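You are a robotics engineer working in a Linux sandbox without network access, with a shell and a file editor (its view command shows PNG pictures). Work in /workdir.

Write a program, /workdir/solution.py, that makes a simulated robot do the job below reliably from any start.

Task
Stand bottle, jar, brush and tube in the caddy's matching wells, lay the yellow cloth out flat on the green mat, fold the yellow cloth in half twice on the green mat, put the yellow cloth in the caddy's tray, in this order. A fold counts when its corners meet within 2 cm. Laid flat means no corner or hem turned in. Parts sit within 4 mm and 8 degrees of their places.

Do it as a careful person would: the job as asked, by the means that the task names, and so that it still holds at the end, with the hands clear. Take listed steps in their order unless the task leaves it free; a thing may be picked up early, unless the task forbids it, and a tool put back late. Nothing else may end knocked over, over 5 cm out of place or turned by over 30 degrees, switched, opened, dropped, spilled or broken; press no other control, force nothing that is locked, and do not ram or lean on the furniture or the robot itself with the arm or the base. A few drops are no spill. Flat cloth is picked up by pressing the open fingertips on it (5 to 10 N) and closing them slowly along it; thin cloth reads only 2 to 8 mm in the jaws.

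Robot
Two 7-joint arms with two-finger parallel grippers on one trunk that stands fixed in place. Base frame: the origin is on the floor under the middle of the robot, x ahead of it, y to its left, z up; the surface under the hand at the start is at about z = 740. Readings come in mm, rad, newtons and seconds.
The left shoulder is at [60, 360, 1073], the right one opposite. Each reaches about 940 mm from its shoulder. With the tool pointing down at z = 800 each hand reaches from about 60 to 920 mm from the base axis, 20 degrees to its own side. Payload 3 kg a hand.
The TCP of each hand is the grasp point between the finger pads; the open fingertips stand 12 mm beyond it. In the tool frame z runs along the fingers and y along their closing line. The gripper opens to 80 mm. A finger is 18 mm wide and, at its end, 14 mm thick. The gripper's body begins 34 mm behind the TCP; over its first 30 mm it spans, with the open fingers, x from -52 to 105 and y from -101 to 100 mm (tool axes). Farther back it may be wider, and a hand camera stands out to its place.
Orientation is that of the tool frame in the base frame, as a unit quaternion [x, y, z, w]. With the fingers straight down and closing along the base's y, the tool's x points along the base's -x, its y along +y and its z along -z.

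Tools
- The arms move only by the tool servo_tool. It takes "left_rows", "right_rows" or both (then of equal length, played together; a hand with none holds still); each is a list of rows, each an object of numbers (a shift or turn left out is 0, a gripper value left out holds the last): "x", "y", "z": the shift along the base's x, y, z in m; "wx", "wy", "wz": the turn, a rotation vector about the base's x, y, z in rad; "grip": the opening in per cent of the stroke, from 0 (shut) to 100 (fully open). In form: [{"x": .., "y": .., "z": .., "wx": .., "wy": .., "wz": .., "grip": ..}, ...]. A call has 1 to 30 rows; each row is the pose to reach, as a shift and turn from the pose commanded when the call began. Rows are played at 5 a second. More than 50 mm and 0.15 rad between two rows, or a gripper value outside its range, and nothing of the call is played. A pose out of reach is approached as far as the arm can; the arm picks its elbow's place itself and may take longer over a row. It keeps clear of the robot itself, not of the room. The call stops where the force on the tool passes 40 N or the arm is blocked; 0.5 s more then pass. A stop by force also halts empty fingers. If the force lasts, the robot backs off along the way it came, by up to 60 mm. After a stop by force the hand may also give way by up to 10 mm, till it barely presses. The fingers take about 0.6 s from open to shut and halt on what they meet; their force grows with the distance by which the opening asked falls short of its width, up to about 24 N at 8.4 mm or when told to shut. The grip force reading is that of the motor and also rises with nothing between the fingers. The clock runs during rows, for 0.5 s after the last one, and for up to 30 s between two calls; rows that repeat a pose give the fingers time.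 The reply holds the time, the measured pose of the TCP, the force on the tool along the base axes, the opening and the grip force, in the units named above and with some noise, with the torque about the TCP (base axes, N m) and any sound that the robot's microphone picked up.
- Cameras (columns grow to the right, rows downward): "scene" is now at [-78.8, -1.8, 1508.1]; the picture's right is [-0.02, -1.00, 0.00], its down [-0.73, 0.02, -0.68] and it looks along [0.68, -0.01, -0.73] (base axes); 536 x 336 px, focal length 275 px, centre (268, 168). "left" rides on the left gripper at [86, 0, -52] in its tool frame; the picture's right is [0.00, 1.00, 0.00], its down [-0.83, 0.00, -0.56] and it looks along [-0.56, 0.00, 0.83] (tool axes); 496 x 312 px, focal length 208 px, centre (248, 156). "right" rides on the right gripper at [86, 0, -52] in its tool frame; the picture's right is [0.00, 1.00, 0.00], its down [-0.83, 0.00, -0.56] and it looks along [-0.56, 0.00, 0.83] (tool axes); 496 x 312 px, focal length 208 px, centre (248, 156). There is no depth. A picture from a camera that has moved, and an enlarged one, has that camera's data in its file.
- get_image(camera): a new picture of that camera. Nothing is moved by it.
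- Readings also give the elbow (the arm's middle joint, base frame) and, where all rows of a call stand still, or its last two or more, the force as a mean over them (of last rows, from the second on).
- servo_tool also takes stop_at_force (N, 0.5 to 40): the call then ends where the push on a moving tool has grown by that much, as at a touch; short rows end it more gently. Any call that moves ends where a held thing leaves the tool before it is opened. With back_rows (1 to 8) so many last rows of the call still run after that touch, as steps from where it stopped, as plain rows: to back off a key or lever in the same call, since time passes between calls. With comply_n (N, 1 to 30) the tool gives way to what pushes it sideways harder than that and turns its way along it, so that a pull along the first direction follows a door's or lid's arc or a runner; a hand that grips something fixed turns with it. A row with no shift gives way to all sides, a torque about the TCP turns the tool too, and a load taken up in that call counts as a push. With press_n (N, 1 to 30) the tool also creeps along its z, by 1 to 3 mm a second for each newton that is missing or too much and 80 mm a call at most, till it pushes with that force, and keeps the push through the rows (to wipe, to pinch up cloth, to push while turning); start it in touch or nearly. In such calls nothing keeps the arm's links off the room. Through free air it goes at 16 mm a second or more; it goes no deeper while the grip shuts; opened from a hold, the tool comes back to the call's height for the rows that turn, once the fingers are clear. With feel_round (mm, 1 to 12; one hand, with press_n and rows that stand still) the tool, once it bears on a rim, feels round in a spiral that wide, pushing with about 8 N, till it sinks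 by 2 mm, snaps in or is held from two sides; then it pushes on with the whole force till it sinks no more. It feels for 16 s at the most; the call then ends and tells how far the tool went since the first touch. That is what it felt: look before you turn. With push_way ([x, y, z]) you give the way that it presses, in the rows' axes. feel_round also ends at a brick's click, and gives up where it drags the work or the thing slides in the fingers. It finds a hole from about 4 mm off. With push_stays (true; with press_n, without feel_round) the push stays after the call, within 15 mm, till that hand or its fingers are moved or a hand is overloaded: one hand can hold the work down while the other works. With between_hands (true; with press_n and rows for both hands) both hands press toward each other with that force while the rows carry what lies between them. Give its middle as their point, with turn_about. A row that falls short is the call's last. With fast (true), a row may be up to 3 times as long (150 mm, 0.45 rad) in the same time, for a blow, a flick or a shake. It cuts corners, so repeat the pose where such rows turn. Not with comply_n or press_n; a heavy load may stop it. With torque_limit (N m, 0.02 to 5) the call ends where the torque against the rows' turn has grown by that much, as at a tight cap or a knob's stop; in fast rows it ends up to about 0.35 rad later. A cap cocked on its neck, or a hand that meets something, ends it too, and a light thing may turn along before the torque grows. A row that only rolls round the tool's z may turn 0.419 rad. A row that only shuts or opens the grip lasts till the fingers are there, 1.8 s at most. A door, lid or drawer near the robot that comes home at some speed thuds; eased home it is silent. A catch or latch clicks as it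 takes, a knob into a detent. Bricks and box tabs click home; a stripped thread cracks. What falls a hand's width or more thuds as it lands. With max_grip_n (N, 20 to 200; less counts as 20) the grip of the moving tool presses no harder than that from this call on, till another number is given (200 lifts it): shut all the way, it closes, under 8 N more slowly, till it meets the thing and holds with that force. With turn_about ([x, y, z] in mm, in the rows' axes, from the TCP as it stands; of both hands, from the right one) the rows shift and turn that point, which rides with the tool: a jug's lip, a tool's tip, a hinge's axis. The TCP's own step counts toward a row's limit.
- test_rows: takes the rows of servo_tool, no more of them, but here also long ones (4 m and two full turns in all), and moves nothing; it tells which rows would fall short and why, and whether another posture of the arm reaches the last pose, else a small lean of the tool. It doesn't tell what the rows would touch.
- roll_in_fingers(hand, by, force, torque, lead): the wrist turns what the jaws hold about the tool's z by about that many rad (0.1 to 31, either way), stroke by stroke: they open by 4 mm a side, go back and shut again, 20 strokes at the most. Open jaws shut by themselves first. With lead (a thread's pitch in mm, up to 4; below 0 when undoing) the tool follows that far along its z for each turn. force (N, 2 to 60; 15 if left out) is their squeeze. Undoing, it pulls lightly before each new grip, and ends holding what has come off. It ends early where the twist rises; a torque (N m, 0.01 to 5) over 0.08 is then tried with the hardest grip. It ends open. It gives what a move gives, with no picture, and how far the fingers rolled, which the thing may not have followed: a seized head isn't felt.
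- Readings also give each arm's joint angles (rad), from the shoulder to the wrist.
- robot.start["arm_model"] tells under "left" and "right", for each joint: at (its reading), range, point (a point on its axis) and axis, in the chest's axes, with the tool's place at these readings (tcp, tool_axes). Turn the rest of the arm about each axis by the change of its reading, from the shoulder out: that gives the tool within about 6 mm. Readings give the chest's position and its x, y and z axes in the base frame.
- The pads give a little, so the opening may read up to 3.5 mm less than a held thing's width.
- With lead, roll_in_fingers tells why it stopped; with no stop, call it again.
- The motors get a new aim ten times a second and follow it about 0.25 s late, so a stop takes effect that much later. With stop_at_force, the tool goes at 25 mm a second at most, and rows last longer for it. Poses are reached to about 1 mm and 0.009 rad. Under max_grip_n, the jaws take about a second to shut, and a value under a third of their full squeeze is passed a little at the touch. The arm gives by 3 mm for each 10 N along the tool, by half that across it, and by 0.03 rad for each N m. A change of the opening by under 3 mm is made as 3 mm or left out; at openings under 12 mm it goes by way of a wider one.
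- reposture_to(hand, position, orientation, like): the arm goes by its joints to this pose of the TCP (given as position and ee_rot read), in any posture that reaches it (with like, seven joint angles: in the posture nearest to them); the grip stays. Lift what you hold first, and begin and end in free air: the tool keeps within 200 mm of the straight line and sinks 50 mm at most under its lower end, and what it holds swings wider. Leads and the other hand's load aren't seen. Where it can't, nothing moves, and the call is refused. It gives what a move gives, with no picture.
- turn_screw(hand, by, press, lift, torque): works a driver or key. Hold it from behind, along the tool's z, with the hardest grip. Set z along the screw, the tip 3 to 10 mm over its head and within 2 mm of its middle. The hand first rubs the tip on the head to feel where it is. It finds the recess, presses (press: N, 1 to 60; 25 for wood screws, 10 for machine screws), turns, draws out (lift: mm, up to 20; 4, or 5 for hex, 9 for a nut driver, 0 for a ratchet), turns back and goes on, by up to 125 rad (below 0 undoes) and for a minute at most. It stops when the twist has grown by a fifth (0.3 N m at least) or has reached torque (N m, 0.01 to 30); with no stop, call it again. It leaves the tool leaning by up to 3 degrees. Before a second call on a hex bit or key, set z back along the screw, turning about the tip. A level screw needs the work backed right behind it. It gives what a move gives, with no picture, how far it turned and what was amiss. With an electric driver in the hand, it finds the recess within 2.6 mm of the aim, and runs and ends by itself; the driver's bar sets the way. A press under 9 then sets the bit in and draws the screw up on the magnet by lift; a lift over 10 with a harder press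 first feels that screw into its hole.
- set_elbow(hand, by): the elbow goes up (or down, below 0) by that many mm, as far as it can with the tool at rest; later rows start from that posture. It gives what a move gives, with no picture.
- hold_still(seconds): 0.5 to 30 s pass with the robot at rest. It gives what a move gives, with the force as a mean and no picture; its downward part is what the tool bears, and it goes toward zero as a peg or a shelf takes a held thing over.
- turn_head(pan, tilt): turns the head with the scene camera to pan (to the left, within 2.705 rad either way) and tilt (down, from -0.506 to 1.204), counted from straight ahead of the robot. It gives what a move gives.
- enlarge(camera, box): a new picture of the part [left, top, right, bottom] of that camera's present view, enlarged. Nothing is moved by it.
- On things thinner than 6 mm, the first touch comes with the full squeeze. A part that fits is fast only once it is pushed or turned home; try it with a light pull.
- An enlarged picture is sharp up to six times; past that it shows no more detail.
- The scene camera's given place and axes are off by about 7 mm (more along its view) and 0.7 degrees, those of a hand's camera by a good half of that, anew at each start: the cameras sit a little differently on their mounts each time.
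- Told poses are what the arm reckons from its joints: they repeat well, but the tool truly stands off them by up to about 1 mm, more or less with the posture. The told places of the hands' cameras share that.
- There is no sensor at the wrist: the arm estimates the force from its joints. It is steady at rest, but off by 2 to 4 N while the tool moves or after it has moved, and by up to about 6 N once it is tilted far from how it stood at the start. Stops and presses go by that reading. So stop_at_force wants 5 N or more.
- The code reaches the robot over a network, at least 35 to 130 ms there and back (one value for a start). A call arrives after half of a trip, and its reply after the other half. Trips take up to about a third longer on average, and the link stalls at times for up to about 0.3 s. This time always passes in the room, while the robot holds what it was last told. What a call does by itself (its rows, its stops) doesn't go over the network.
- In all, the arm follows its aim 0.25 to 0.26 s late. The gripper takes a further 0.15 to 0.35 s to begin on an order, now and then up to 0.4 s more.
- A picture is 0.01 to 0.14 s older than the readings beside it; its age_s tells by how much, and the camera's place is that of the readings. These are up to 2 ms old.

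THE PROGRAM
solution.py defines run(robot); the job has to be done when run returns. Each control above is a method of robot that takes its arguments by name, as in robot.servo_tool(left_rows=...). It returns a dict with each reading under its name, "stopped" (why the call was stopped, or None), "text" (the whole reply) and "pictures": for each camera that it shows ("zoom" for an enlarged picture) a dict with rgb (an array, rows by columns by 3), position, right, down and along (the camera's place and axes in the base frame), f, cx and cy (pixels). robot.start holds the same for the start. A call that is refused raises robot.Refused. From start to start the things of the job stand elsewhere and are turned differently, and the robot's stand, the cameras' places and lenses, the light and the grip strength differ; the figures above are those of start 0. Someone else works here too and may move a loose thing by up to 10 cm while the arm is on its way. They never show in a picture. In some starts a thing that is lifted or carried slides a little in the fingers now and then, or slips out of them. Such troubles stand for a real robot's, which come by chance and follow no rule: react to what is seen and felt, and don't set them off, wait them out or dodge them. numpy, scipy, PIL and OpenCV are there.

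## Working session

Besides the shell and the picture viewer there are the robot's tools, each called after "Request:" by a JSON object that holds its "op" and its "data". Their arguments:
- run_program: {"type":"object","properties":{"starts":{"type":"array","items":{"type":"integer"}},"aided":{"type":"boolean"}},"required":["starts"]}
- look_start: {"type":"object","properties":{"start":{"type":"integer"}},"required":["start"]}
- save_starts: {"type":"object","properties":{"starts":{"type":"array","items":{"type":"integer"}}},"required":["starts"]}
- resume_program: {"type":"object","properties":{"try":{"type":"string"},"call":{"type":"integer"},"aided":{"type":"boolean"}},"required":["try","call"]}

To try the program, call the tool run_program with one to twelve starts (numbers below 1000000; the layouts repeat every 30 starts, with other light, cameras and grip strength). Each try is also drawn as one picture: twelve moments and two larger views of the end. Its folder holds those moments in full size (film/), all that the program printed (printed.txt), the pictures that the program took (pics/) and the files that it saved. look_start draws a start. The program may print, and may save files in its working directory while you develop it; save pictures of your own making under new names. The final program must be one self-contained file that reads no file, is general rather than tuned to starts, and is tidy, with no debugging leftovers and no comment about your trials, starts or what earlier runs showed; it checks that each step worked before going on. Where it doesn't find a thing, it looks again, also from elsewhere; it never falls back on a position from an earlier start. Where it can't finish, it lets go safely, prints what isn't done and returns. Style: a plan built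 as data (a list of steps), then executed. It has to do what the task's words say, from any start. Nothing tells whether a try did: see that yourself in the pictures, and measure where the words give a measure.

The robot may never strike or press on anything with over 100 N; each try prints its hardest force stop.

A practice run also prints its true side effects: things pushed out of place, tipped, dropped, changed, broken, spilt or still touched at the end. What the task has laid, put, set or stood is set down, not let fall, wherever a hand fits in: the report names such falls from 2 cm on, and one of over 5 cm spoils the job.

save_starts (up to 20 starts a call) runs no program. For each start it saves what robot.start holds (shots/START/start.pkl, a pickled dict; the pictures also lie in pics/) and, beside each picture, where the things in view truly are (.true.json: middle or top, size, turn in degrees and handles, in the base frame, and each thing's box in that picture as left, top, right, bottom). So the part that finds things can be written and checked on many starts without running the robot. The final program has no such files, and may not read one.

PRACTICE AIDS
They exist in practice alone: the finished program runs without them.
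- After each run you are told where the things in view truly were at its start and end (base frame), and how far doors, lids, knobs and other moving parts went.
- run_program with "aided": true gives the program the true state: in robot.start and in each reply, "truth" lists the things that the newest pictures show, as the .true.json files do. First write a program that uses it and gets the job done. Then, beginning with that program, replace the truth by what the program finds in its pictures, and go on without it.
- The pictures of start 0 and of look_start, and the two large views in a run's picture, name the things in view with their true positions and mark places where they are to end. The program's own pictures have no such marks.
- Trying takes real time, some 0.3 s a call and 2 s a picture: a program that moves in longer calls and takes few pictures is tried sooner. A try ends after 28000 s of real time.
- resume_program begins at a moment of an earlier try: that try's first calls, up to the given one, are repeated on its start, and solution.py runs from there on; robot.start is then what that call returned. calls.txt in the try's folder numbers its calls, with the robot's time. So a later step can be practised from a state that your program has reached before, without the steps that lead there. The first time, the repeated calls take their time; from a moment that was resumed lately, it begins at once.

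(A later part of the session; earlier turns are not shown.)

Request:
{"op": "run_program", "data": {"starts": [140,141,142,143,144,145,146,147,148,149,150,151], "aided": false}}

```text
start 140: the program ran to its end; ended at 646 s after 351 calls; force stops 0; side effects: none; picture: runs/065_start140/film.png
truly, at the start (base frame, mm): alcohol bottle middle [477.0, 152.0, 788.0], turned -45.0 degrees; flux jar middle [481.0, 7.0, 765.0], turned -45.0 degrees; dusting brush middle [407.0, 74.0, 783.0], turned -45.0 degrees; swab tube middle [548.0, 81.0, 778.0], turned -45.0 degrees; yellow cloth middle [819.0, -204.0, 758.0], its own corners [[892.0, -138.0, 741.0], [866.0, -225.0, 741.0], [788.0, -258.0, 744.0], [729.0, -131.0, 741.0]], 21% lying open; green mat top [827.0, -191.0, 740.0], turned -45.0 degrees; caddy's tray top [481.0, 78.0, 744.0], turned -45.0 degrees; cleaning caddy middle [506.0, 103.0, 751.0], turned -45.0 degrees
truly, at the end (base frame, mm): alcohol bottle middle [523.0, 240.0, 788.0], turned -45.0 degrees; flux jar middle [570.0, 193.0, 765.0], turned -45.0 degrees; dusting brush middle [612.0, 152.0, 783.0], turned -45.0 degrees; swab tube middle [648.0, 116.0, 778.0], turned -45.0 degrees; yellow cloth middle [480.0, 75.0, 749.0], its own corners [[484.0, -20.0, 753.0], [482.0, -25.0, 748.0], [487.0, -23.0, 748.0], [487.0, -23.0, 750.0]], 26% lying open; green mat top [827.0, -191.0, 740.0], turned -45.0 degrees; caddy's tray top [481.0, 78.0, 744.0], turned -45.0 degrees; cleaning caddy middle [505.0, 103.0, 751.0], turned -45.0 degrees
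   20 s  find the mat, the caddy and the items: done
   56 s  stand the bottle in its well: done
   92 s  stand the jar in its well: done
  128 s  stand the brush in its well: done
  160 s  stand the tube in its well: done
  170 s  find the cloth: done
  264 s  lay the cloth out flat on the mat: the sides of the cloth measure 131, 211, 279, 280 mm
  361 s  lay the cloth out flat on the mat: the sides of the cloth measure 218, 255, 287, 292 mm
  414 s  lay the cloth out flat on the mat: done
  460 s  fold the cloth in half: done
  483 s  turn the strip: done
  531 s  fold the cloth in half again: done
  545 s  turn the packet: done
  623 s  put the cloth in the tray: done
  643 s  leave all items in their wells: done
All is done.

start 141: the program ran to its end; ended at 663 s after 353 calls; force stops 0; side effects: none; picture: runs/065_start141/film.png
truly, at the start (base frame, mm): alcohol bottle middle [477.0, 152.0, 788.0], turned -45.0 degrees; flux jar middle [481.0, 7.0, 765.0], turned -45.0 degrees; dusting brush middle [407.0, 74.0, 783.0], turned -45.0 degrees; swab tube middle [548.0, 81.0, 778.0], turned -45.0 degrees; yellow cloth middle [819.0, -204.0, 758.0], its own corners [[892.0, -138.0, 741.0], [866.0, -225.0, 741.0], [788.0, -258.0, 744.0], [729.0, -131.0, 741.0]], 21% lying open; green mat top [827.0, -191.0, 740.0], turned -45.0 degrees; caddy's tray top [481.0, 78.0, 744.0], turned -45.0 degrees; cleaning caddy middle [506.0, 103.0, 751.0], turned -45.0 degrees
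truly, at the end (base frame, mm): alcohol bottle middle [523.0, 241.0, 788.0], turned -45.0 degrees; flux jar middle [568.0, 195.0, 765.0], turned -45.0 degrees; dusting brush middle [613.0, 153.0, 783.0], turned -45.0 degrees; swab tube middle [647.0, 117.0, 778.0], turned -45.0 degrees; yellow cloth middle [477.0, 78.0, 749.0], its own corners [[477.0, -17.0, 758.0], [483.0, -22.0, 749.0], [484.0, -18.0, 749.0], [483.0, -19.0, 754.0]], 25% lying open; green mat top [827.0, -191.0, 740.0], turned -45.0 degrees; caddy's tray top [481.0, 78.0, 744.0], turned -45.0 degrees; cleaning caddy middle [505.0, 103.0, 751.0], turned -45.0 degrees
   20 s  find the mat, the caddy and the items: done
   56 s  stand the bottle in its well: done
   94 s  stand the jar in its well: done
  131 s  stand the brush in its well: done
  166 s  stand the tube in its well: done
  175 s  find the cloth: done
  287 s  lay the cloth out flat on the mat: the sides of the cloth measure 157, 181, 249, 363 mm
  384 s  lay the cloth out flat on the mat: the sides of the cloth measure 212, 234, 252, 282 mm
  425 s  lay the cloth out flat on the mat: done
  474 s  fold the cloth in half: done
  498 s  turn the strip: done
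  547 s  fold the cloth in half again: done
  561 s  turn the packet: done
  640 s  put the cloth in the tray: done
  660 s  leave all items in their wells: done
All is done.

start 142: the program ran to its end; ended at 654 s after 351 calls; force stops 0; side effects: none; picture: runs/065_start142/film.png
truly, at the start (base frame, mm): alcohol bottle middle [477.0, 152.0, 788.0], turned -45.0 degrees; flux jar middle [481.0, 7.0, 765.0], turned -45.0 degrees; dusting brush middle [407.0, 74.0, 783.0], turned -45.0 degrees; swab tube middle [548.0, 81.0, 778.0], turned -45.0 degrees; yellow cloth middle [819.0, -204.0, 758.0], its own corners [[892.0, -138.0, 741.0], [866.0, -225.0, 741.0], [788.0, -258.0, 744.0], [729.0, -131.0, 741.0]], 21% lying open; green mat top [827.0, -191.0, 740.0], turned -45.0 degrees; caddy's tray top [481.0, 78.0, 744.0], turned -45.0 degrees; cleaning caddy middle [506.0, 103.0, 751.0], turned -45.0 degrees
truly, at the end (base frame, mm): alcohol bottle middle [524.0, 239.0, 788.0], turned -45.0 degrees; flux jar middle [568.0, 193.0, 765.0], turned -45.0 degrees; dusting brush middle [612.0, 151.0, 783.0], turned -39.0 degrees; swab tube middle [648.0, 116.0, 778.0], turned -45.0 degrees; yellow cloth middle [478.0, 78.0, 751.0], its own corners [[479.0, -18.0, 746.0], [480.0, -15.0, 748.0], [480.0, -17.0, 755.0], [482.0, -17.0, 745.0]], 27% lying open; green mat top [827.0, -191.0, 740.0], turned -45.0 degrees; caddy's tray top [481.0, 78.0, 744.0], turned -45.0 degrees; cleaning caddy middle [505.0, 103.0, 751.0], turned -45.0 degrees
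   22 s  find the mat, the caddy and the items: done
   58 s  stand the bottle in its well: done
   96 s  stand the jar in its well: done
  134 s  stand the brush in its well: done
  167 s  stand the tube in its well: done
  176 s  find the cloth: done
  272 s  lay the cloth out flat on the mat: the sides of the cloth measure 198, 246, 270, 324 mm
  311 s  lay the cloth out flat on the mat: the sides of the cloth measure 263, 265, 272, 280 mm
  376 s  lay the cloth out flat on the mat: the sides of the cloth measure 275, 284, 285, 296 mm
  419 s  lay the cloth out flat on the mat: done
  467 s  fold the cloth in half: done
  490 s  turn the strip: done
  539 s  fold the cloth in half again: done
  553 s  turn the packet: done
  630 s  put the cloth in the tray: done
  650 s  leave all items in their wells: done
All is done.

start 143: the program ran to its end; ended at 819 s after 447 calls; force stops 0; side effects: none; picture: runs/065_start143/film.png
truly, at the start (base frame, mm): alcohol bottle middle [477.0, 152.0, 788.0], turned -45.0 degrees; flux jar middle [481.0, 7.0, 765.0], turned -45.0 degrees; dusting brush middle [407.0, 74.0, 783.0], turned -45.0 degrees; swab tube middle [548.0, 81.0, 778.0], turned -45.0 degrees; yellow cloth middle [819.0, -204.0, 758.0], its own corners [[892.0, -138.0, 741.0], [866.0, -225.0, 741.0], [788.0, -258.0, 744.0], [729.0, -131.0, 741.0]], 21% lying open; green mat top [827.0, -191.0, 740.0], turned -45.0 degrees; caddy's tray top [481.0, 78.0, 744.0], turned -45.0 degrees; cleaning caddy middle [506.0, 103.0, 751.0], turned -45.0 degrees
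truly, at the end (base frame, mm): alcohol bottle middle [523.0, 241.0, 788.0], turned -45.0 degrees; flux jar middle [569.0, 194.0, 765.0], turned -45.0 degrees; dusting brush middle [612.0, 153.0, 783.0], turned -45.0 degrees; swab tube middle [647.0, 117.0, 778.0], turned -45.0 degrees; yellow cloth middle [479.0, 74.0, 750.0], its own corners [[481.0, -23.0, 749.0], [486.0, -21.0, 748.0], [478.0, -25.0, 745.0], [475.0, -21.0, 755.0]], 25% lying open; green mat top [827.0, -191.0, 740.0], turned -45.0 degrees; caddy's tray top [481.0, 78.0, 744.0], turned -45.0 degrees; cleaning caddy middle [505.0, 103.0, 751.0], turned -45.0 degrees
   20 s  find the mat, the caddy and the items: done
   55 s  stand the bottle in its well: done
   93 s  stand the jar in its well: done
  135 s  stand the brush in its well: done
  168 s  stand the tube in its well: done
  177 s  find the cloth: done
  271 s  lay the cloth out flat on the mat: the cloth has no four straight edges
  309 s  lay the cloth out flat on the mat: the sides of the cloth measure 266, 286, 291, 306 mm
  334 s  lay the cloth out flat on the mat: the sides of the cloth measure 260, 284, 291, 310 mm
  451 s  lay the cloth out flat on the mat: the sides of the cloth measure 265, 270, 292, 293 mm
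  526 s  lay the cloth out flat on the mat: a corner of the cloth is turned in
  567 s  lay the cloth out flat on the mat: the sides of the cloth measure 268, 286, 292, 297 mm
  593 s  lay the cloth out flat on the mat: done
  638 s  fold the cloth in half: done
  660 s  turn the strip: done
  707 s  fold the cloth in half again: done
  721 s  turn the packet: done
  797 s  put the cloth in the tray: done
  816 s  leave all items in their wells: done
All is done.

start 144: the program ran to its end; ended at 672 s after 357 calls; force stops 0; side effects: none; picture: runs/065_start144/film.png
truly, at the start (base frame, mm): alcohol bottle middle [407.0, 223.0, 788.0], turned -45.0 degrees; flux jar middle [410.0, 78.0, 765.0], turned -45.0 degrees; dusting brush middle [336.0, 145.0, 783.0], turned -45.0 degrees; swab tube middle [477.0, 152.0, 778.0], turned -45.0 degrees; yellow cloth middle [749.0, -133.0, 758.0], its own corners [[822.0, -68.0, 741.0], [795.0, -154.0, 741.0], [717.0, -187.0, 744.0], [659.0, -60.0, 741.0]], 21% lying open; green mat top [757.0, -120.0, 740.0], turned -45.0 degrees; caddy's tray top [410.0, 148.0, 744.0], turned -45.0 degrees; cleaning caddy middle [435.0, 173.0, 751.0], turned -45.0 degrees
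truly, at the end (base frame, mm): alcohol bottle middle [453.0, 312.0, 788.0], turned -45.0 degrees; flux jar middle [500.0, 266.0, 765.0], turned -45.0 degrees; dusting brush middle [541.0, 223.0, 783.0], turned -45.0 degrees; swab tube middle [577.0, 187.0, 778.0], turned -45.0 degrees; yellow cloth middle [410.0, 146.0, 749.0], its own corners [[410.0, 47.0, 749.0], [410.0, 49.0, 755.0], [406.0, 51.0, 755.0], [399.0, 45.0, 747.0]], 27% lying open; green mat top [757.0, -120.0, 740.0], turned -45.0 degrees; caddy's tray top [410.0, 149.0, 744.0], turned -45.0 degrees; cleaning caddy middle [435.0, 174.0, 751.0], turned -45.0 degrees
   24 s  find the mat, the caddy and the items: done
   69 s  stand the bottle in its well: done
  106 s  stand the jar in its well: done
  145 s  stand the brush in its well: done
  180 s  stand the tube in its well: done
  188 s  find the cloth: done
  287 s  lay the cloth out flat on the mat: the cloth has no four straight edges
  329 s  lay the cloth out flat on the mat: the sides of the cloth measure 274, 284, 286, 289 mm
  380 s  lay the cloth out flat on the mat: a corner of the cloth is turned in
  425 s  lay the cloth out flat on the mat: done
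  474 s  fold the cloth in half: done
  495 s  turn the strip: done
  544 s  fold the cloth in half again: done
  559 s  turn the packet: done
  644 s  put the cloth in the tray: done
  667 s  leave all items in their wells: done
All is done.

start 145: the program ran to its end; ended at 3766 s after 2033 calls; force stops 1, the hardest at 40 N; side effects: none; picture: runs/065_start145/film.png
truly, at the start (base frame, mm): alcohol bottle middle [477.0, 152.0, 788.0], turned -45.0 degrees; flux jar middle [481.0, 7.0, 765.0], turned -45.0 degrees; dusting brush middle [407.0, 74.0, 783.0], turned -45.0 degrees; swab tube middle [548.0, 81.0, 778.0], turned -45.0 degrees; yellow cloth middle [819.0, -204.0, 758.0], its own corners [[892.0, -138.0, 741.0], [866.0, -225.0, 741.0], [788.0, -258.0, 744.0], [729.0, -131.0, 741.0]], 21% lying open; green mat top [827.0, -191.0, 740.0], turned -45.0 degrees; caddy's tray top [481.0, 78.0, 744.0], turned -45.0 degrees; cleaning caddy middle [506.0, 103.0, 751.0], turned -45.0 degrees
truly, at the end (base frame, mm): alcohol bottle middle [524.0, 238.0, 788.0], turned -46.0 degrees; flux jar middle [570.0, 194.0, 765.0], turned -45.0 degrees; dusting brush middle [612.0, 152.0, 783.0], turned -46.0 degrees; swab tube middle [648.0, 117.0, 778.0], turned -45.0 degrees; yellow cloth middle [480.0, 72.0, 752.0], its own corners [[483.0, -27.0, 752.0], [484.0, -23.0, 756.0], [478.0, -24.0, 755.0], [480.0, -7.0, 745.0]], 25% lying open; green mat top [827.0, -191.0, 740.0], turned -45.0 degrees; caddy's tray top [481.0, 78.0, 744.0], turned -45.0 degrees; cleaning caddy middle [506.0, 103.0, 751.0], turned -45.0 degrees
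lay the cloth out flat on the mat: the cloth lies out of reach
 2417 s  lay the cloth out flat on the mat: the sides of the cloth measure 241, 285, 292, 297 mm
 2511 s  lay the cloth out flat on the mat: the sides of the cloth measure 189, 250, 283, 293 mm
 2561 s  lay the cloth out flat on the mat: the sides of the cloth measure 228, 263, 285, 288 mm
 2603 s  lay the cloth out flat on the mat: the sides of the cloth measure 238, 265, 272, 287 mm
 2697 s  lay the cloth out flat on the mat: a corner of the cloth is turned in
 2721 s  lay the cloth out flat on the mat: a corner of the cloth is turned in
 2763 s  lay the cloth out flat on the mat: done
 2810 s  fold the cloth in half: the corners of the cloth do not meet
 2811 s  lay the cloth out flat on the mat: the sides of the cloth measure 142, 151, 290, 299 mm
 2908 s  lay the cloth out flat on the mat: the sides of the cloth measure 220, 237, 307, 321 mm
 2961 s  lay the cloth out flat on the mat: the sides of the cloth measure 275, 279, 287, 292 mm
 3010 s  lay the cloth out flat on the mat: the cloth lies in pleats
 3052 s  lay the cloth out flat on the mat: a corner of the cloth is turned in
 3089 s  lay the cloth out flat on the mat: the cloth lies in pleats
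 3144 s  lay the cloth out flat on the mat: the sides of the cloth measure 255, 281, 290, 295 mm
 3168 s  lay the cloth out flat on the mat: the cloth does not lie wholly on the mat
 3173 s  lay the cloth out flat on the mat: the cloth lies out of reach
 3179 s  lay the cloth out flat on the mat: the cloth does not lie wholly on the mat
 3184 s  lay the cloth out flat on the mat: the cloth lies out of reach
 3190 s  lay the cloth out flat on the mat: the cloth does not lie wholly on the mat
 3284 s  lay the cloth out flat on the mat: the cloth has no four straight edges
 3340 s  lay the cloth out flat on the mat: a corner of the cloth is turned in
 3401 s  lay the cloth out flat on the mat: a corner of the cloth is turned in
 3486 s  lay the cloth out flat on the mat: a corner of the cloth is turned in
 3491 s  lay the cloth out flat on the mat: a corner of the cloth is turned in
 3533 s  lay the cloth out flat on the mat: a corner of the cloth is turned in
 3538 s  lay the cloth out flat on the mat: done
 3583 s  fold the cloth in half: done
 3604 s  turn the strip: done
 3652 s  fold the cloth in half again: done
 3666 s  turn the packet: done
 3743 s  put the cloth in the tray: done
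 3763 s  leave all items in their wells: done
All is done.

start 146: the program ran to its end; ended at 722 s after 393 calls; force stops 0; side effects: none; picture: runs/065_start146/film.png
truly, at the start (base frame, mm): alcohol bottle middle [477.0, 152.0, 788.0], turned -45.0 degrees; flux jar middle [481.0, 7.0, 765.0], turned -45.0 degrees; dusting brush middle [407.0, 74.0, 783.0], turned -45.0 degrees; swab tube middle [548.0, 81.0, 778.0], turned -45.0 degrees; yellow cloth middle [819.0, -204.0, 758.0], its own corners [[892.0, -138.0, 741.0], [866.0, -225.0, 741.0], [788.0, -258.0, 744.0], [729.0, -131.0, 741.0]], 21% lying open; green mat top [827.0, -191.0, 740.0], turned -45.0 degrees; caddy's tray top [481.0, 78.0, 744.0], turned -45.0 degrees; cleaning caddy middle [506.0, 103.0, 751.0], turned -45.0 degrees
truly, at the end (base frame, mm): alcohol bottle middle [524.0, 240.0, 788.0], turned -45.0 degrees; flux jar middle [570.0, 194.0, 765.0], turned -45.0 degrees; dusting brush middle [612.0, 152.0, 783.0], turned -45.0 degrees; swab tube middle [648.0, 116.0, 778.0], turned -45.0 degrees; yellow cloth middle [480.0, 79.0, 750.0], its own corners [[482.0, -21.0, 748.0], [478.0, -17.0, 753.0], [478.0, -19.0, 745.0], [482.0, -15.0, 747.0]], 26% lying open; green mat top [827.0, -191.0, 740.0], turned -45.0 degrees; caddy's tray top [481.0, 78.0, 744.0], turned -45.0 degrees; cleaning caddy middle [506.0, 103.0, 751.0], turned -45.0 degrees
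   19 s  find the mat, the caddy and the items: done
   56 s  stand the bottle in its well: done
   93 s  stand the jar in its well: done
  136 s  stand the brush in its well: done
  168 s  stand the tube in its well: done
  176 s  find the cloth: done
  274 s  lay the cloth out flat on the mat: the cloth has no four straight edges
  314 s  lay the cloth out flat on the mat: a corner of the cloth is turned in
  353 s  lay the cloth out flat on the mat: a corner of the cloth is turned in
  407 s  lay the cloth out flat on the mat: a hem of the cloth is out of line
  457 s  lay the cloth out flat on the mat: a corner of the cloth is turned in
  498 s  lay the cloth out flat on the mat: done
  543 s  fold the cloth in half: done
  564 s  turn the strip: done
  610 s  fold the cloth in half again: done
  624 s  turn the packet: done
  700 s  put the cloth in the tray: done
  719 s  leave all items in their wells: done
All is done.

start 147: the program ran to its end; ended at 589 s after 310 calls; force stops 0; side effects: none; picture: runs/065_start147/film.png
truly, at the start (base frame, mm): alcohol bottle middle [477.0, 223.0, 788.0], turned -45.0 degrees; flux jar middle [481.0, 78.0, 765.0], turned -45.0 degrees; dusting brush middle [407.0, 145.0, 783.0], turned -45.0 degrees; swab tube middle [548.0, 152.0, 778.0], turned -45.0 degrees; yellow cloth middle [819.0, -133.0, 758.0], its own corners [[892.0, -68.0, 741.0], [866.0, -154.0, 741.0], [788.0, -187.0, 744.0], [729.0, -60.0, 741.0]], 21% lying open; green mat top [827.0, -120.0, 740.0], turned -45.0 degrees; caddy's tray top [481.0, 148.0, 744.0], turned -45.0 degrees; cleaning caddy middle [506.0, 173.0, 751.0], turned -45.0 degrees
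truly, at the end (base frame, mm): alcohol bottle middle [524.0, 312.0, 788.0], turned -45.0 degrees; flux jar middle [569.0, 266.0, 765.0], turned -49.0 degrees; dusting brush middle [612.0, 223.0, 783.0], turned -45.0 degrees; swab tube middle [647.0, 189.0, 778.0], turned -44.0 degrees; yellow cloth middle [480.0, 141.0, 750.0], its own corners [[478.0, 46.0, 746.0], [482.0, 48.0, 746.0], [482.0, 46.0, 750.0], [479.0, 48.0, 757.0]], 25% lying open; green mat top [827.0, -120.0, 740.0], turned -45.0 degrees; caddy's tray top [481.0, 149.0, 744.0], turned -45.0 degrees; cleaning caddy middle [506.0, 174.0, 751.0], turned -45.0 degrees
   21 s  find the mat, the caddy and the items: done
   61 s  stand the bottle in its well: done
  109 s  stand the jar in its well: done
  146 s  stand the brush in its well: done
  188 s  stand the tube in its well: done
  196 s  find the cloth: done
  310 s  lay the cloth out flat on the mat: the cloth has no four straight edges
  354 s  lay the cloth out flat on the mat: done
  402 s  fold the cloth in half: done
  424 s  turn the strip: done
  472 s  fold the cloth in half again: done
  487 s  turn the packet: done
  564 s  put the cloth in the tray: done
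  586 s  leave all items in their wells: done
All is done.

start 148: the program ran to its end; ended at 708 s after 375 calls; force stops 0; side effects: none; picture: runs/065_start148/film.png
truly, at the start (base frame, mm): alcohol bottle middle [477.0, 152.0, 788.0], turned -45.0 degrees; flux jar middle [481.0, 7.0, 765.0], turned -45.0 degrees; dusting brush middle [407.0, 74.0, 783.0], turned -45.0 degrees; swab tube middle [548.0, 81.0, 778.0], turned -45.0 degrees; yellow cloth middle [819.0, -204.0, 758.0], its own corners [[892.0, -138.0, 741.0], [866.0, -225.0, 741.0], [788.0, -258.0, 744.0], [729.0, -131.0, 741.0]], 21% lying open; green mat top [827.0, -191.0, 740.0], turned -45.0 degrees; caddy's tray top [481.0, 78.0, 744.0], turned -45.0 degrees; cleaning caddy middle [506.0, 103.0, 751.0], turned -45.0 degrees
truly, at the end (base frame, mm): alcohol bottle middle [523.0, 240.0, 788.0], turned -45.0 degrees; flux jar middle [568.0, 194.0, 765.0], turned -45.0 degrees; dusting brush middle [612.0, 152.0, 783.0], turned -45.0 degrees; swab tube middle [647.0, 116.0, 778.0], turned -45.0 degrees; yellow cloth middle [476.0, 77.0, 749.0], its own corners [[489.0, -20.0, 752.0], [482.0, -18.0, 754.0], [483.0, -26.0, 745.0], [484.0, -20.0, 747.0]], 26% lying open; green mat top [827.0, -191.0, 740.0], turned -45.0 degrees; caddy's tray top [481.0, 78.0, 744.0], turned -45.0 degrees; cleaning caddy middle [505.0, 103.0, 751.0], turned -45.0 degrees
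   22 s  find the mat, the caddy and the items: done
   58 s  stand the bottle in its well: done
   97 s  stand the jar in its well: done
  140 s  stand the brush in its well: done
  174 s  stand the tube in its well: done
  182 s  find the cloth: done
  238 s  lay the cloth out flat on the mat: a tip of the cloth lies out of reach
  250 s  lay the cloth out flat on the mat: the sides of the cloth measure 163, 207, 301, 326 mm
  348 s  lay the cloth out flat on the mat: the sides of the cloth measure 134, 305, 309, 323 mm
  389 s  lay the cloth out flat on the mat: a corner of the cloth is turned in
  433 s  lay the cloth out flat on the mat: a corner of the cloth is turned in
  474 s  lay the cloth out flat on the mat: done
  520 s  fold the cloth in half: done
  541 s  turn the strip: done
  589 s  fold the cloth in half again: done
  604 s  turn the packet: done
  684 s  put the cloth in the tray: done
  704 s  leave all items in their wells: done
All is done.

start 149: the program ran to its end; ended at 2077 s after 1170 calls; force stops 0; side effects: none; picture: runs/065_start149/film.png
truly, at the start (base frame, mm): alcohol bottle middle [442.0, 187.0, 788.0], turned -45.0 degrees; flux jar middle [445.0, 42.0, 765.0], turned -45.0 degrees; dusting brush middle [371.0, 110.0, 783.0], turned -45.0 degrees; swab tube middle [513.0, 117.0, 778.0], turned -45.0 degrees; yellow cloth middle [784.0, -168.0, 758.0], its own corners [[857.0, -103.0, 741.0], [831.0, -190.0, 741.0], [752.0, -223.0, 744.0], [694.0, -95.0, 741.0]], 21% lying open; green mat top [792.0, -156.0, 740.0], turned -45.0 degrees; caddy's tray top [445.0, 113.0, 744.0], turned -45.0 degrees; cleaning caddy middle [470.0, 138.0, 751.0], turned -45.0 degrees
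truly, at the end (base frame, mm): alcohol bottle middle [489.0, 275.0, 788.0], turned -46.0 degrees; flux jar middle [535.0, 230.0, 765.0], turned -45.0 degrees; dusting brush middle [577.0, 187.0, 783.0], turned -45.0 degrees; swab tube middle [612.0, 151.0, 778.0], turned -45.0 degrees; yellow cloth middle [445.0, 115.0, 749.0], its own corners [[458.0, 17.0, 747.0], [452.0, 19.0, 753.0], [445.0, 16.0, 754.0], [447.0, 16.0, 752.0]], 26% lying open; green mat top [792.0, -156.0, 740.0], turned -45.0 degrees; caddy's tray top [445.0, 113.0, 744.0], turned -45.0 degrees; cleaning caddy middle [470.0, 138.0, 751.0], turned -45.0 degrees
 148, 156, 157, 178 mm
  719 s  lay the cloth out flat on the mat: the sides of the cloth measure 148, 156, 157, 178 mm
  808 s  lay the cloth out flat on the mat: the sides of the cloth measure 166, 213, 285, 310 mm
  919 s  lay the cloth out flat on the mat: the sides of the cloth measure 135, 235, 303, 308 mm
  976 s  lay the cloth out flat on the mat: a hem of the cloth is out of line
 1000 s  lay the cloth out flat on the mat: a hem of the cloth is out of line
 1093 s  lay the cloth out flat on the mat: a corner of the cloth is turned in
 1098 s  lay the cloth out flat on the mat: a corner of the cloth is turned in
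 1141 s  lay the cloth out flat on the mat: a corner of the cloth is turned in
 1146 s  lay the cloth out flat on the mat: a corner of the cloth is turned in
 1187 s  lay the cloth out flat on the mat: a corner of the cloth is turned in
 1192 s  lay the cloth out flat on the mat: a corner of the cloth is turned in
 1237 s  lay the cloth out flat on the mat: done
 1283 s  fold the cloth in half: done
 1303 s  turn the strip: done
 1351 s  fold the cloth in half again: the corners of the cloth do not meet
 1353 s  turn the strip: the sides of the cloth measure 142, 148, 148, 157 mm
 1355 s  fold the cloth in half: the sides of the cloth measure 142, 148, 148, 157 mm
 1357 s  lay the cloth out flat on the mat: the sides of the cloth measure 142, 148, 149, 157 mm
 1430 s  lay the cloth out flat on the mat: a tip of the cloth lies out of reach
 1444 s  lay the cloth out flat on the mat: the sides of the cloth measure 151, 153, 220, 280 mm
 1537 s  lay the cloth out flat on the mat: the cloth has no four straight edges
 1578 s  lay the cloth out flat on the mat: a hem of the cloth is out of line
 1586 s  lay the cloth out flat on the mat: a hem of the cloth is out of line
 1683 s  lay the cloth out flat on the mat: a corner of the cloth is turned in
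 1688 s  lay the cloth out flat on the mat: a corner of the cloth is turned in
 1730 s  lay the cloth out flat on the mat: a corner of the cloth is turned in
 1735 s  lay the cloth out flat on the mat: a corner of the cloth is turned in
 1790 s  lay the cloth out flat on the mat: a corner of the cloth is turned in
 1838 s  lay the cloth out flat on the mat: done
 1884 s  fold the cloth in half: done
 1907 s  turn the strip: done
 1955 s  fold the cloth in half again: done
 1969 s  turn the packet: done
 2053 s  put the cloth in the tray: done
 2073 s  leave all items in their wells: done
All is done.

start 150: the program ran to its end; ended at 1109 s after 571 calls; force stops 0; side effects: none; picture: runs/065_start150/film.png
truly, at the start (base frame, mm): alcohol bottle middle [477.0, 152.0, 788.0], turned -45.0 degrees; flux jar middle [481.0, 7.0, 765.0], turned -45.0 degrees; dusting brush middle [407.0, 74.0, 783.0], turned -45.0 degrees; swab tube middle [548.0, 81.0, 778.0], turned -45.0 degrees; yellow cloth middle [819.0, -204.0, 758.0], its own corners [[892.0, -138.0, 741.0], [866.0, -225.0, 741.0], [788.0, -258.0, 744.0], [729.0, -131.0, 741.0]], 21% lying open; caddy's tray top [481.0, 78.0, 744.0], turned -45.0 degrees; cleaning caddy middle [506.0, 103.0, 751.0], turned -45.0 degrees
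truly, at the end (base frame, mm): alcohol bottle middle [524.0, 240.0, 788.0], turned -46.0 degrees; flux jar middle [569.0, 192.0, 765.0], turned -45.0 degrees; dusting brush middle [612.0, 151.0, 783.0], turned -45.0 degrees; swab tube middle [647.0, 116.0, 778.0], turned -96.0 degrees; yellow cloth middle [479.0, 71.0, 750.0], its own corners [[476.0, -25.0, 747.0], [470.0, -19.0, 748.0], [477.0, -23.0, 748.0], [475.0, -23.0, 754.0]], 26% lying open; green mat top [827.0, -191.0, 740.0], turned -45.0 degrees; caddy's tray top [481.0, 78.0, 744.0], turned -45.0 degrees; cleaning caddy middle [506.0, 102.0, 751.0], turned -45.0 degrees
   21 s  find the mat, the caddy and the items: done
   44 s  stand the bottle in its well: stopped in row 7 (left hand): the held thing left the tool; the commanded pose is now the measured one
   60 s  stand the bottle in its well: the bottle does not stand in its well
   97 s  stand the bottle in its well: done
  137 s  stand the jar in its well: done
  178 s  stand the brush in its well: done
  198 s  stand the tube in its well: stopped in row 7 (left hand): the held thing left the tool; the commanded pose is now the measured one
  234 s  stand the tube in its well: stopped in row 5 (left hand): the held thing left the tool; the commanded pose is now the measured one
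  360 s  stand the tube in its well: the tube does not stand in its well
  393 s  stand the brush in its well: an arm fell short of its aim
  426 s  stand the jar in its well: an arm fell short of its aim
  563 s  stand the jar in its well: done
  642 s  stand the brush in its well: done
  687 s  stand the tube in its well: done
  696 s  find the cloth: done
  808 s  lay the cloth out flat on the mat: the sides of the cloth measure 211, 267, 277, 315 mm
  864 s  lay the cloth out flat on the mat: done
  915 s  fold the cloth in half: done
  938 s  turn the strip: done
  988 s  fold the cloth in half again: done
 1003 s  turn the packet: done
 1083 s  put the cloth in the tray: done
 1106 s  leave all items in their wells: done
All is done.

start 151: the program ran to its end; ended at 669 s after 358 calls; force stops 0; side effects: none; picture: runs/065_start151/film.png
truly, at the start (base frame, mm): alcohol bottle middle [477.0, 223.0, 788.0], turned -45.0 degrees; flux jar middle [481.0, 78.0, 765.0], turned -45.0 degrees; dusting brush middle [407.0, 145.0, 783.0], turned -45.0 degrees; swab tube middle [548.0, 152.0, 778.0], turned -45.0 degrees; yellow cloth middle [819.0, -133.0, 758.0], its own corners [[892.0, -68.0, 741.0], [866.0, -154.0, 741.0], [788.0, -187.0, 744.0], [729.0, -60.0, 741.0]], 21% lying open; green mat top [827.0, -120.0, 740.0], turned -45.0 degrees; caddy's tray top [481.0, 148.0, 744.0], turned -45.0 degrees; cleaning caddy middle [506.0, 173.0, 751.0], turned -45.0 degrees
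truly, at the end (base frame, mm): alcohol bottle middle [525.0, 311.0, 788.0], turned -45.0 degrees; flux jar middle [569.0, 265.0, 765.0], turned -45.0 degrees; dusting brush middle [612.0, 222.0, 783.0], turned -45.0 degrees; swab tube middle [647.0, 187.0, 778.0], turned -45.0 degrees; yellow cloth middle [481.0, 146.0, 749.0], its own corners [[481.0, 50.0, 751.0], [483.0, 46.0, 745.0], [486.0, 48.0, 747.0], [487.0, 47.0, 750.0]], 26% lying open; green mat top [827.0, -120.0, 740.0], turned -45.0 degrees; caddy's tray top [481.0, 149.0, 744.0], turned -45.0 degrees; cleaning caddy middle [506.0, 173.0, 751.0], turned -45.0 degrees
   21 s  find the mat, the caddy and the items: done
   59 s  stand the bottle in its well: done
  106 s  stand the jar in its well: done
  142 s  stand the brush in its well: done
  182 s  stand the tube in its well: done
  191 s  find the cloth: done
  287 s  lay the cloth out flat on the mat: the sides of the cloth measure 185, 213, 259, 336 mm
  383 s  lay the cloth out flat on the mat: the cloth has no four straight edges
  437 s  lay the cloth out flat on the mat: done
  483 s  fold the cloth in half: done
  504 s  turn the strip: done
  554 s  fold the cloth in half again: done
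  568 s  turn the packet: done
  646 s  put the cloth in the tray: done
  666 s  leave all items in their wells: done
All is done.
```

```bash
cd /workdir; python - <<'E'
import numpy as np
E={140:[[484,-20,753],[482,-25,748],[487,-23,748],[487,-23,750]],141:[[477,-17,758],[483,-22,749],[484,-18,749],[483,-19,754]],142:[[479,-18,746],[480,-15,748],[480,-17,755],[482,-17,745]],143:[[481,-23,749],[486,-21,748],[478,-25,745],[475,-21,755]],144:[[410,47,749],[410,49,755],[406,51,755],[399,45,747]],145:[[483,-27,752],[484,-23,756],[478,-24,755],[480,-7,745]],146:[[482,-21,748],[478,-17,753],[478,-19,745],[482,-15,747]],147:[[478,46,746],[482,48,746],[482,46,750],[479,48,757]],148:[[489,-20,752],[482,-18,754],[483,-26,745],[484,-20,747]],149:[[458,17,747],[452,19,753],[445,16,754],[447,16,752]],150:[[476,-25,747],[470,-19,748],[477,-23,748],[475,-23,754]],151:[[481,50,751],[483,46,745],[486,48,747],[487,47,750]]}
for s,c in E.items():
    c=np.array(c,float); d=np.linalg.norm(c[:,None]-c,axis=2); print(s,d.max().round(1),np.linalg.norm(c[:,None,:2]-c[:,:2],axis=2).max().round(1))
E
grep -v "lay the cloth out flat on the mat: the sides\|a corner of the cloth is turned\|four straight\|hem of the cloth is out\|pleats" runs/065_start145/printed.txt | cut -c1-170; echo; head -32 runs/065_start149/printed.txt | cut -c1-170
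```

```text
140 7.3 5.4
141 11.9 7.8
142 10.2 3.2
143 13.0 11.0
144 14.2 11.7
145 21.4 20.2
146 8.2 6.0
147 11.4 4.5
148 12.1 8.5
149 14.8 13.0
150 8.8 8.5
151 7.5 6.7
   21 s  find the mat, the caddy and the items: done
   57 s  stand the bottle in its well: done
   93 s  stand the jar in its well: done
  129 s  stand the brush in its well: done
  161 s  stand the tube in its well: done
  172 s  find the cloth: done
 1118 s  lay the cloth out flat on the mat: the cloth lies out of reach
 1181 s  lay the cloth out flat on the mat: a tip of the cloth lies out of reach
 1775 s  lay the cloth out flat on the mat: a corner of the cloth is out of shape
 1927 s  lay the cloth out flat on the mat: a tip of the cloth lies out of reach
 2205 s  lay the cloth out flat on the mat: a tip of the cloth lies out of reach
 2411 s  lay the cloth out flat on the mat: the cloth lies out of reach
 2763 s  lay the cloth out flat on the mat: done
 2810 s  fold the cloth in half: the corners of the cloth do not meet
 3168 s  lay the cloth out flat on the mat: the cloth does not lie wholly on the mat
 3173 s  lay the cloth out flat on the mat: the cloth lies out of reach
 3179 s  lay the cloth out flat on the mat: the cloth does not lie wholly on the mat
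 3184 s  lay the cloth out flat on the mat: the cloth lies out of reach
 3190 s  lay the cloth out flat on the mat: the cloth does not lie wholly on the mat
 3538 s  lay the cloth out flat on the mat: done
 3583 s  fold the cloth in half: done
 3604 s  turn the strip: done
 3652 s  fold the cloth in half again: done
 3666 s  turn the packet: done
 3743 s  put the cloth in the tray: done
 3763 s  leave all items in their wells: done
All is done.

   22 s  find the mat, the caddy and the items: done
   60 s  stand the bottle in its well: done
  110 s  stand the jar in its well: done
  149 s  stand the brush in its well: done
  192 s  stand the tube in its well: done
  200 s  find the cloth: done
  310 s  lay the cloth out flat on the mat: the sides of the cloth measure 184, 286, 289, 308 mm
  352 s  lay the cloth out flat on the mat: a hem of the cloth is out of line
  359 s  lay the cloth out flat on the mat: a hem of the cloth is out of line
  487 s  lay the cloth out flat on the mat: done
  536 s  fold the cloth in half: done
  561 s  turn the strip: done
  610 s  fold the cloth in half again: done
  625 s  turn the packet: done
  708 s  put the cloth in the tray: the sides of the cloth measure 145, 152, 154, 173 mm
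  713 s  turn the packet: the sides of the cloth measure 147, 157, 157, 178 mm
  714 s  fold the cloth in half again: the sides of the cloth measure 148, 157, 157, 178 mm
  716 s  turn the strip: the sides of the cloth measure 148, 156, 157, 178 mm
  718 s  fold the cloth in half: the sides of the cloth measure 148, 156, 157, 178 mm
  719 s  lay the cloth out flat on the mat: the sides of the cloth measure 148, 156, 157, 178 mm
  808 s  lay the cloth out flat on the mat: the sides of the cloth measure 166, 213, 285, 310 mm
  919 s  lay the cloth out flat on the mat: the sides of the cloth measure 135, 235, 303, 308 mm
  976 s  lay the cloth out flat on the mat: a hem of the cloth is out of line
 1000 s  lay the cloth out flat on the mat: a hem of the cloth is out of line
 1093 s  lay the cloth out flat on the mat: a corner of the cloth is turned in
 1098 s  lay the cloth out flat on the mat: a corner of the cloth is turned in
 1141 s  lay the cloth out flat on the mat: a corner of the cloth is turned in
 1146 s  lay the cloth out flat on the mat: a corner of the cloth is turned in
 1187 s  lay the cloth out flat on the mat: a corner of the cloth is turned in
 1192 s  lay the cloth out flat on the mat: a corner of the cloth is turned in
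 1237 s  lay the cloth out flat on the mat: done
 1283 s  fold the cloth in half: done
```

View /workdir/runs/065_start150/film.png

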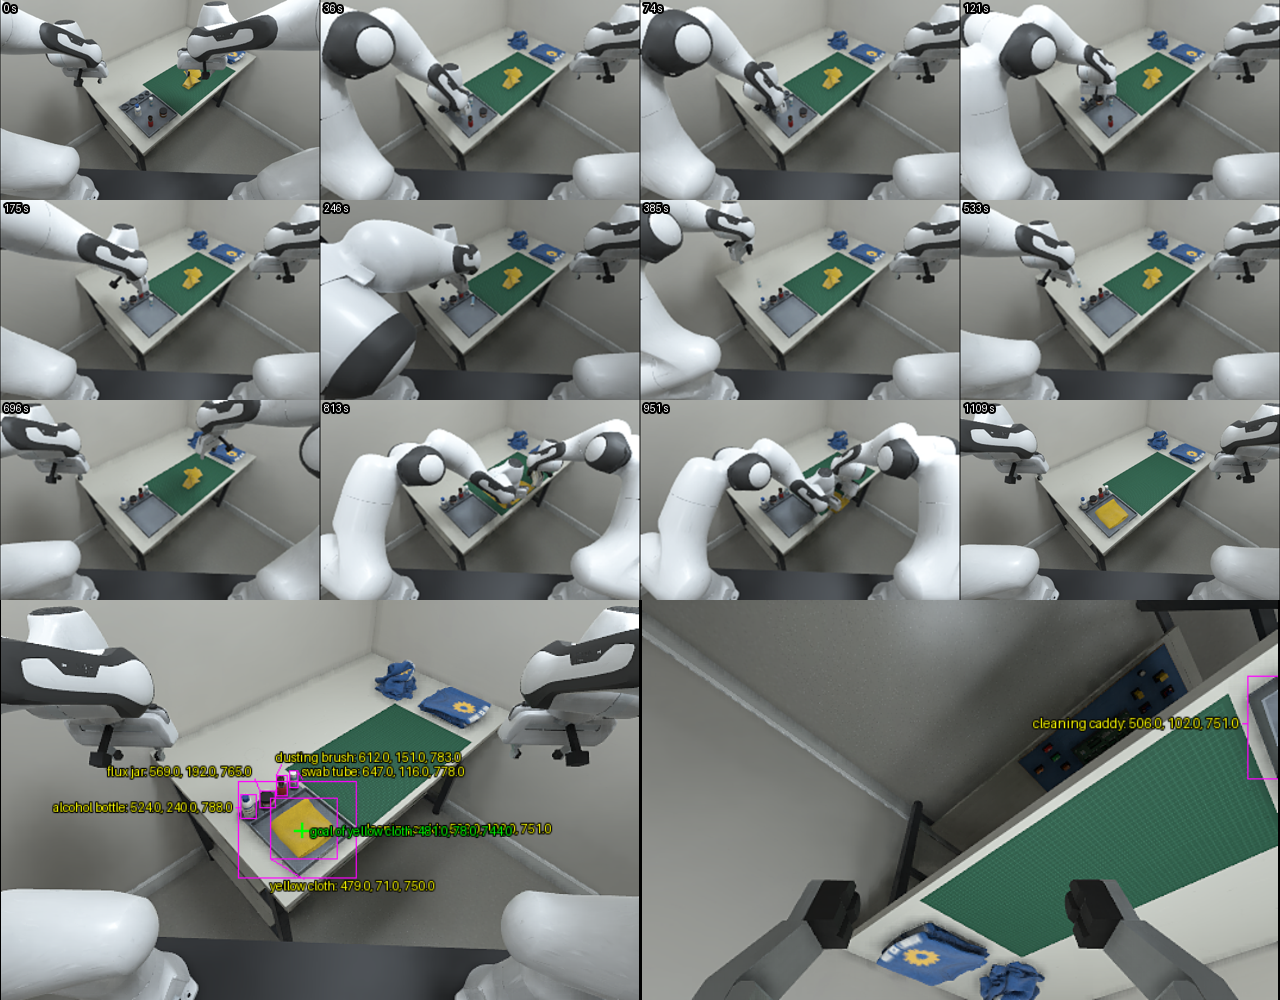

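View /workdir/runs/065_start145/film.png

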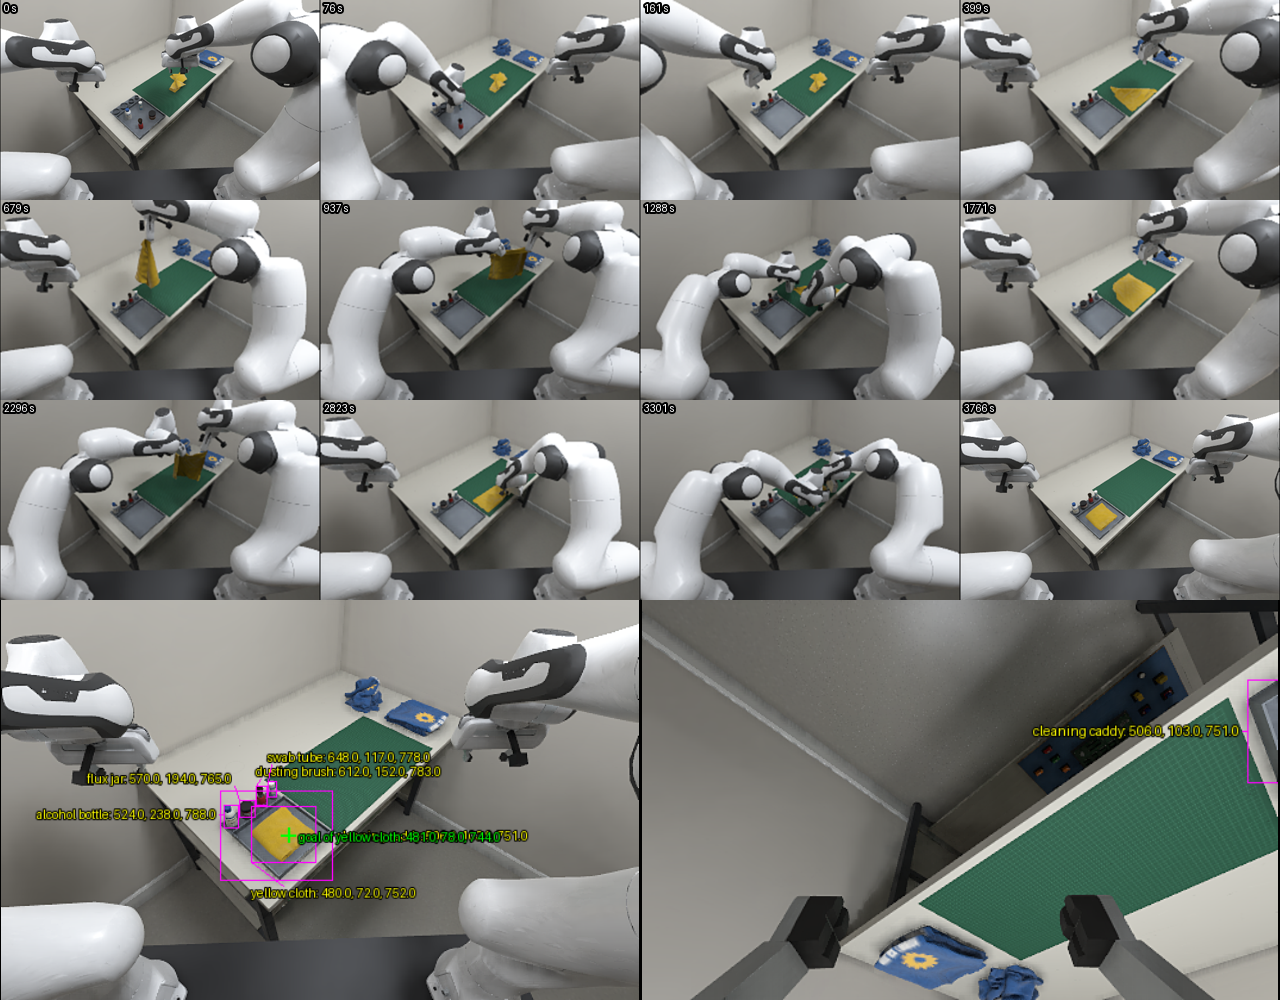

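```bash
cd /workdir; cat dev/zz.py; cat dev/at.py; python dev/zz.py runs/065_start145 -16; awk '$2>3480' runs/065_start145/calls.txt | grep -v servo | tr '\n' ';' | cut -c1-1800
```

```text
# dev/zz.py RUNDIR n.. : tiles the program's own pictures (or the last K zooms with -K)
import sys,glob,cv2,numpy as np
d=sys.argv[1]; a=sys.argv[2:]
F=sorted(glob.glob(f'/workdir/runs/{d}/pics/*_zoom.png'),key=lambda p:int(p.split('/')[-1].split('_')[0]))[int(a[0]):] if a[0][0]=='-' else [glob.glob(f'/workdir/runs/{d}/pics/{int(n):03d}_*.png')[0] for n in a]
ims=[]
for p in F:
    im=cv2.imread(p); k=min(520/im.shape[1],400/im.shape[0]); im=cv2.resize(im,None,fx=k,fy=k,interpolation=cv2.INTER_CUBIC); c=np.zeros((400,520,3),np.uint8); c[:im.shape[0],:im.shape[1]]=im
    cv2.putText(c,p.split('/')[-1][:-4],(2,16),0,.55,(255,0,255),2); ims.append(c)
while len(ims)%3: ims.append(ims[0]*0)
cv2.imwrite('/workdir/tmp/s.png',np.vstack([np.hstack(ims[i:i+3]) for i in range(0,len(ims),3)]))
# dev/at.py RUNDIR t1 t2..: the last K pictures before these times (unaided runs)
import sys,glob,cv2,numpy as np
d='/workdir/runs/'+sys.argv[1]; K=int(sys.argv[2])
C=[l.split() for l in open(d+'/calls.txt') if l[0].isdigit()]
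T=[float(c[1]) for c in C if c[3] in('get_image','enlarge')]
F=sorted(glob.glob(d+'/pics/*.png'),key=lambda p:int(p.split('/')[-1].split('_')[0]))[3:]
assert len(F)==len(T),(len(F),len(T))
ims=[]
for t in map(float,sys.argv[3:]):
    i=np.searchsorted(T,t+.5)
    for k in range(i-K,i):
        im=cv2.imread(F[k]); s=min(320/im.shape[1],202/im.shape[0]); im=cv2.resize(im,None,fx=s,fy=s,interpolation=cv2.INTER_AREA); c=np.zeros((202,320,3),np.uint8); c[:im.shape[0],:im.shape[1]]=im[:202,:320]
        cv2.putText(c,F[k].split('/')[-1][:-4]+' %d'%T[k],(2,14),0,.45,(255,0,255),1); ims.append(c)
while len(ims)%5: ims.append(ims[0]*0)
cv2.imwrite('/workdir/tmp/s.png',np.vstack([np.hstack(ims[i:i+5]) for i in range(0,len(ims),5)]))
1873 3485.5 s reposture_to;1874 3485.6 s get_image;1875 3486.0 s get_image;1876 3486.1 s enlarge;1879 3491.1 s get_image;1880 3491.6 s get_image;1881 3491.7 s enlarge;1883 3496.0 s get_image;1884 3496.1 s get_image;1894 3518.2 s hold_still;1902 3533.1 s get_image;1903 3533.6 s get_image;1904 3533.7 s enlarge;1907 3538.1 s get_image;1908 3538.6 s get_image;1909 3538.6 s enlarge;1911 3542.3 s get_image;1912 3542.4 s get_image;1925 3566.8 s get_image;1926 3566.9 s get_image;1933 3583.5 s get_image;1934 3584.0 s get_image;1935 3584.1 s enlarge;1943 3604.4 s get_image;1944 3604.9 s get_image;1945 3604.9 s enlarge;1947 3609.0 s get_image;1948 3609.0 s get_image;1961 3633.3 s get_image;1962 3633.3 s get_image;1969 3651.8 s reposture_to;1970 3651.9 s get_image;1971 3652.3 s get_image;1972 3652.4 s enlarge;1979 3666.3 s get_image;1980 3666.8 s get_image;1981 3666.8 s enlarge;1983 3671.4 s reposture_to;1984 3671.4 s get_image;1986 3676.7 s reposture_to;1987 3676.7 s get_image;1989 3679.6 s get_image;1992 3688.3 s get_image;1993 3688.4 s get_image;2008 3722.5 s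 hold_still;2014 3740.1 s reposture_to;2016 3742.7 s get_image;2017 3742.8 s get_image;2018 3742.9 s enlarge;2020 3746.4 s reposture_to;2021 3746.4 s get_image;2023 3751.7 s reposture_to;2024 3751.8 s get_image;2026 3754.8 s get_image;2028 3756.8 s get_image;2030 3759.7 s get_image;2032 3762.7 s get_image;Traceback (most recent call last):
  File "/workdir/dev/zz.py", line 10, in <module>
    cv2.imwrite('/workdir/tmp/s.png',np.vstack([np.hstack(ims[i:i+3]) for i in range(0,len(ims),3)]))
                                     ~~~~~~~~~^^^^^^^^^^^^^^^^^^^^^^^^^^^^^^^^^^^^^^^^^^^^^^^^^^^^^^
    return _nx.concatenate(arrs, 0, dtype=dtype, casting=casting)
           ~~~~~~~~~~~~~~~^^^^^^^^^^^^^^^^^^^^^^^^^^^^^^^^^^^^^^^
ValueError: need at least one array to concatenate
```

View /workdir/tmp/s.png

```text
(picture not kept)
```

```bash
cd /workdir; python dev/zz.py 065_start145 -6 && echo ok
```

```text
ok
```

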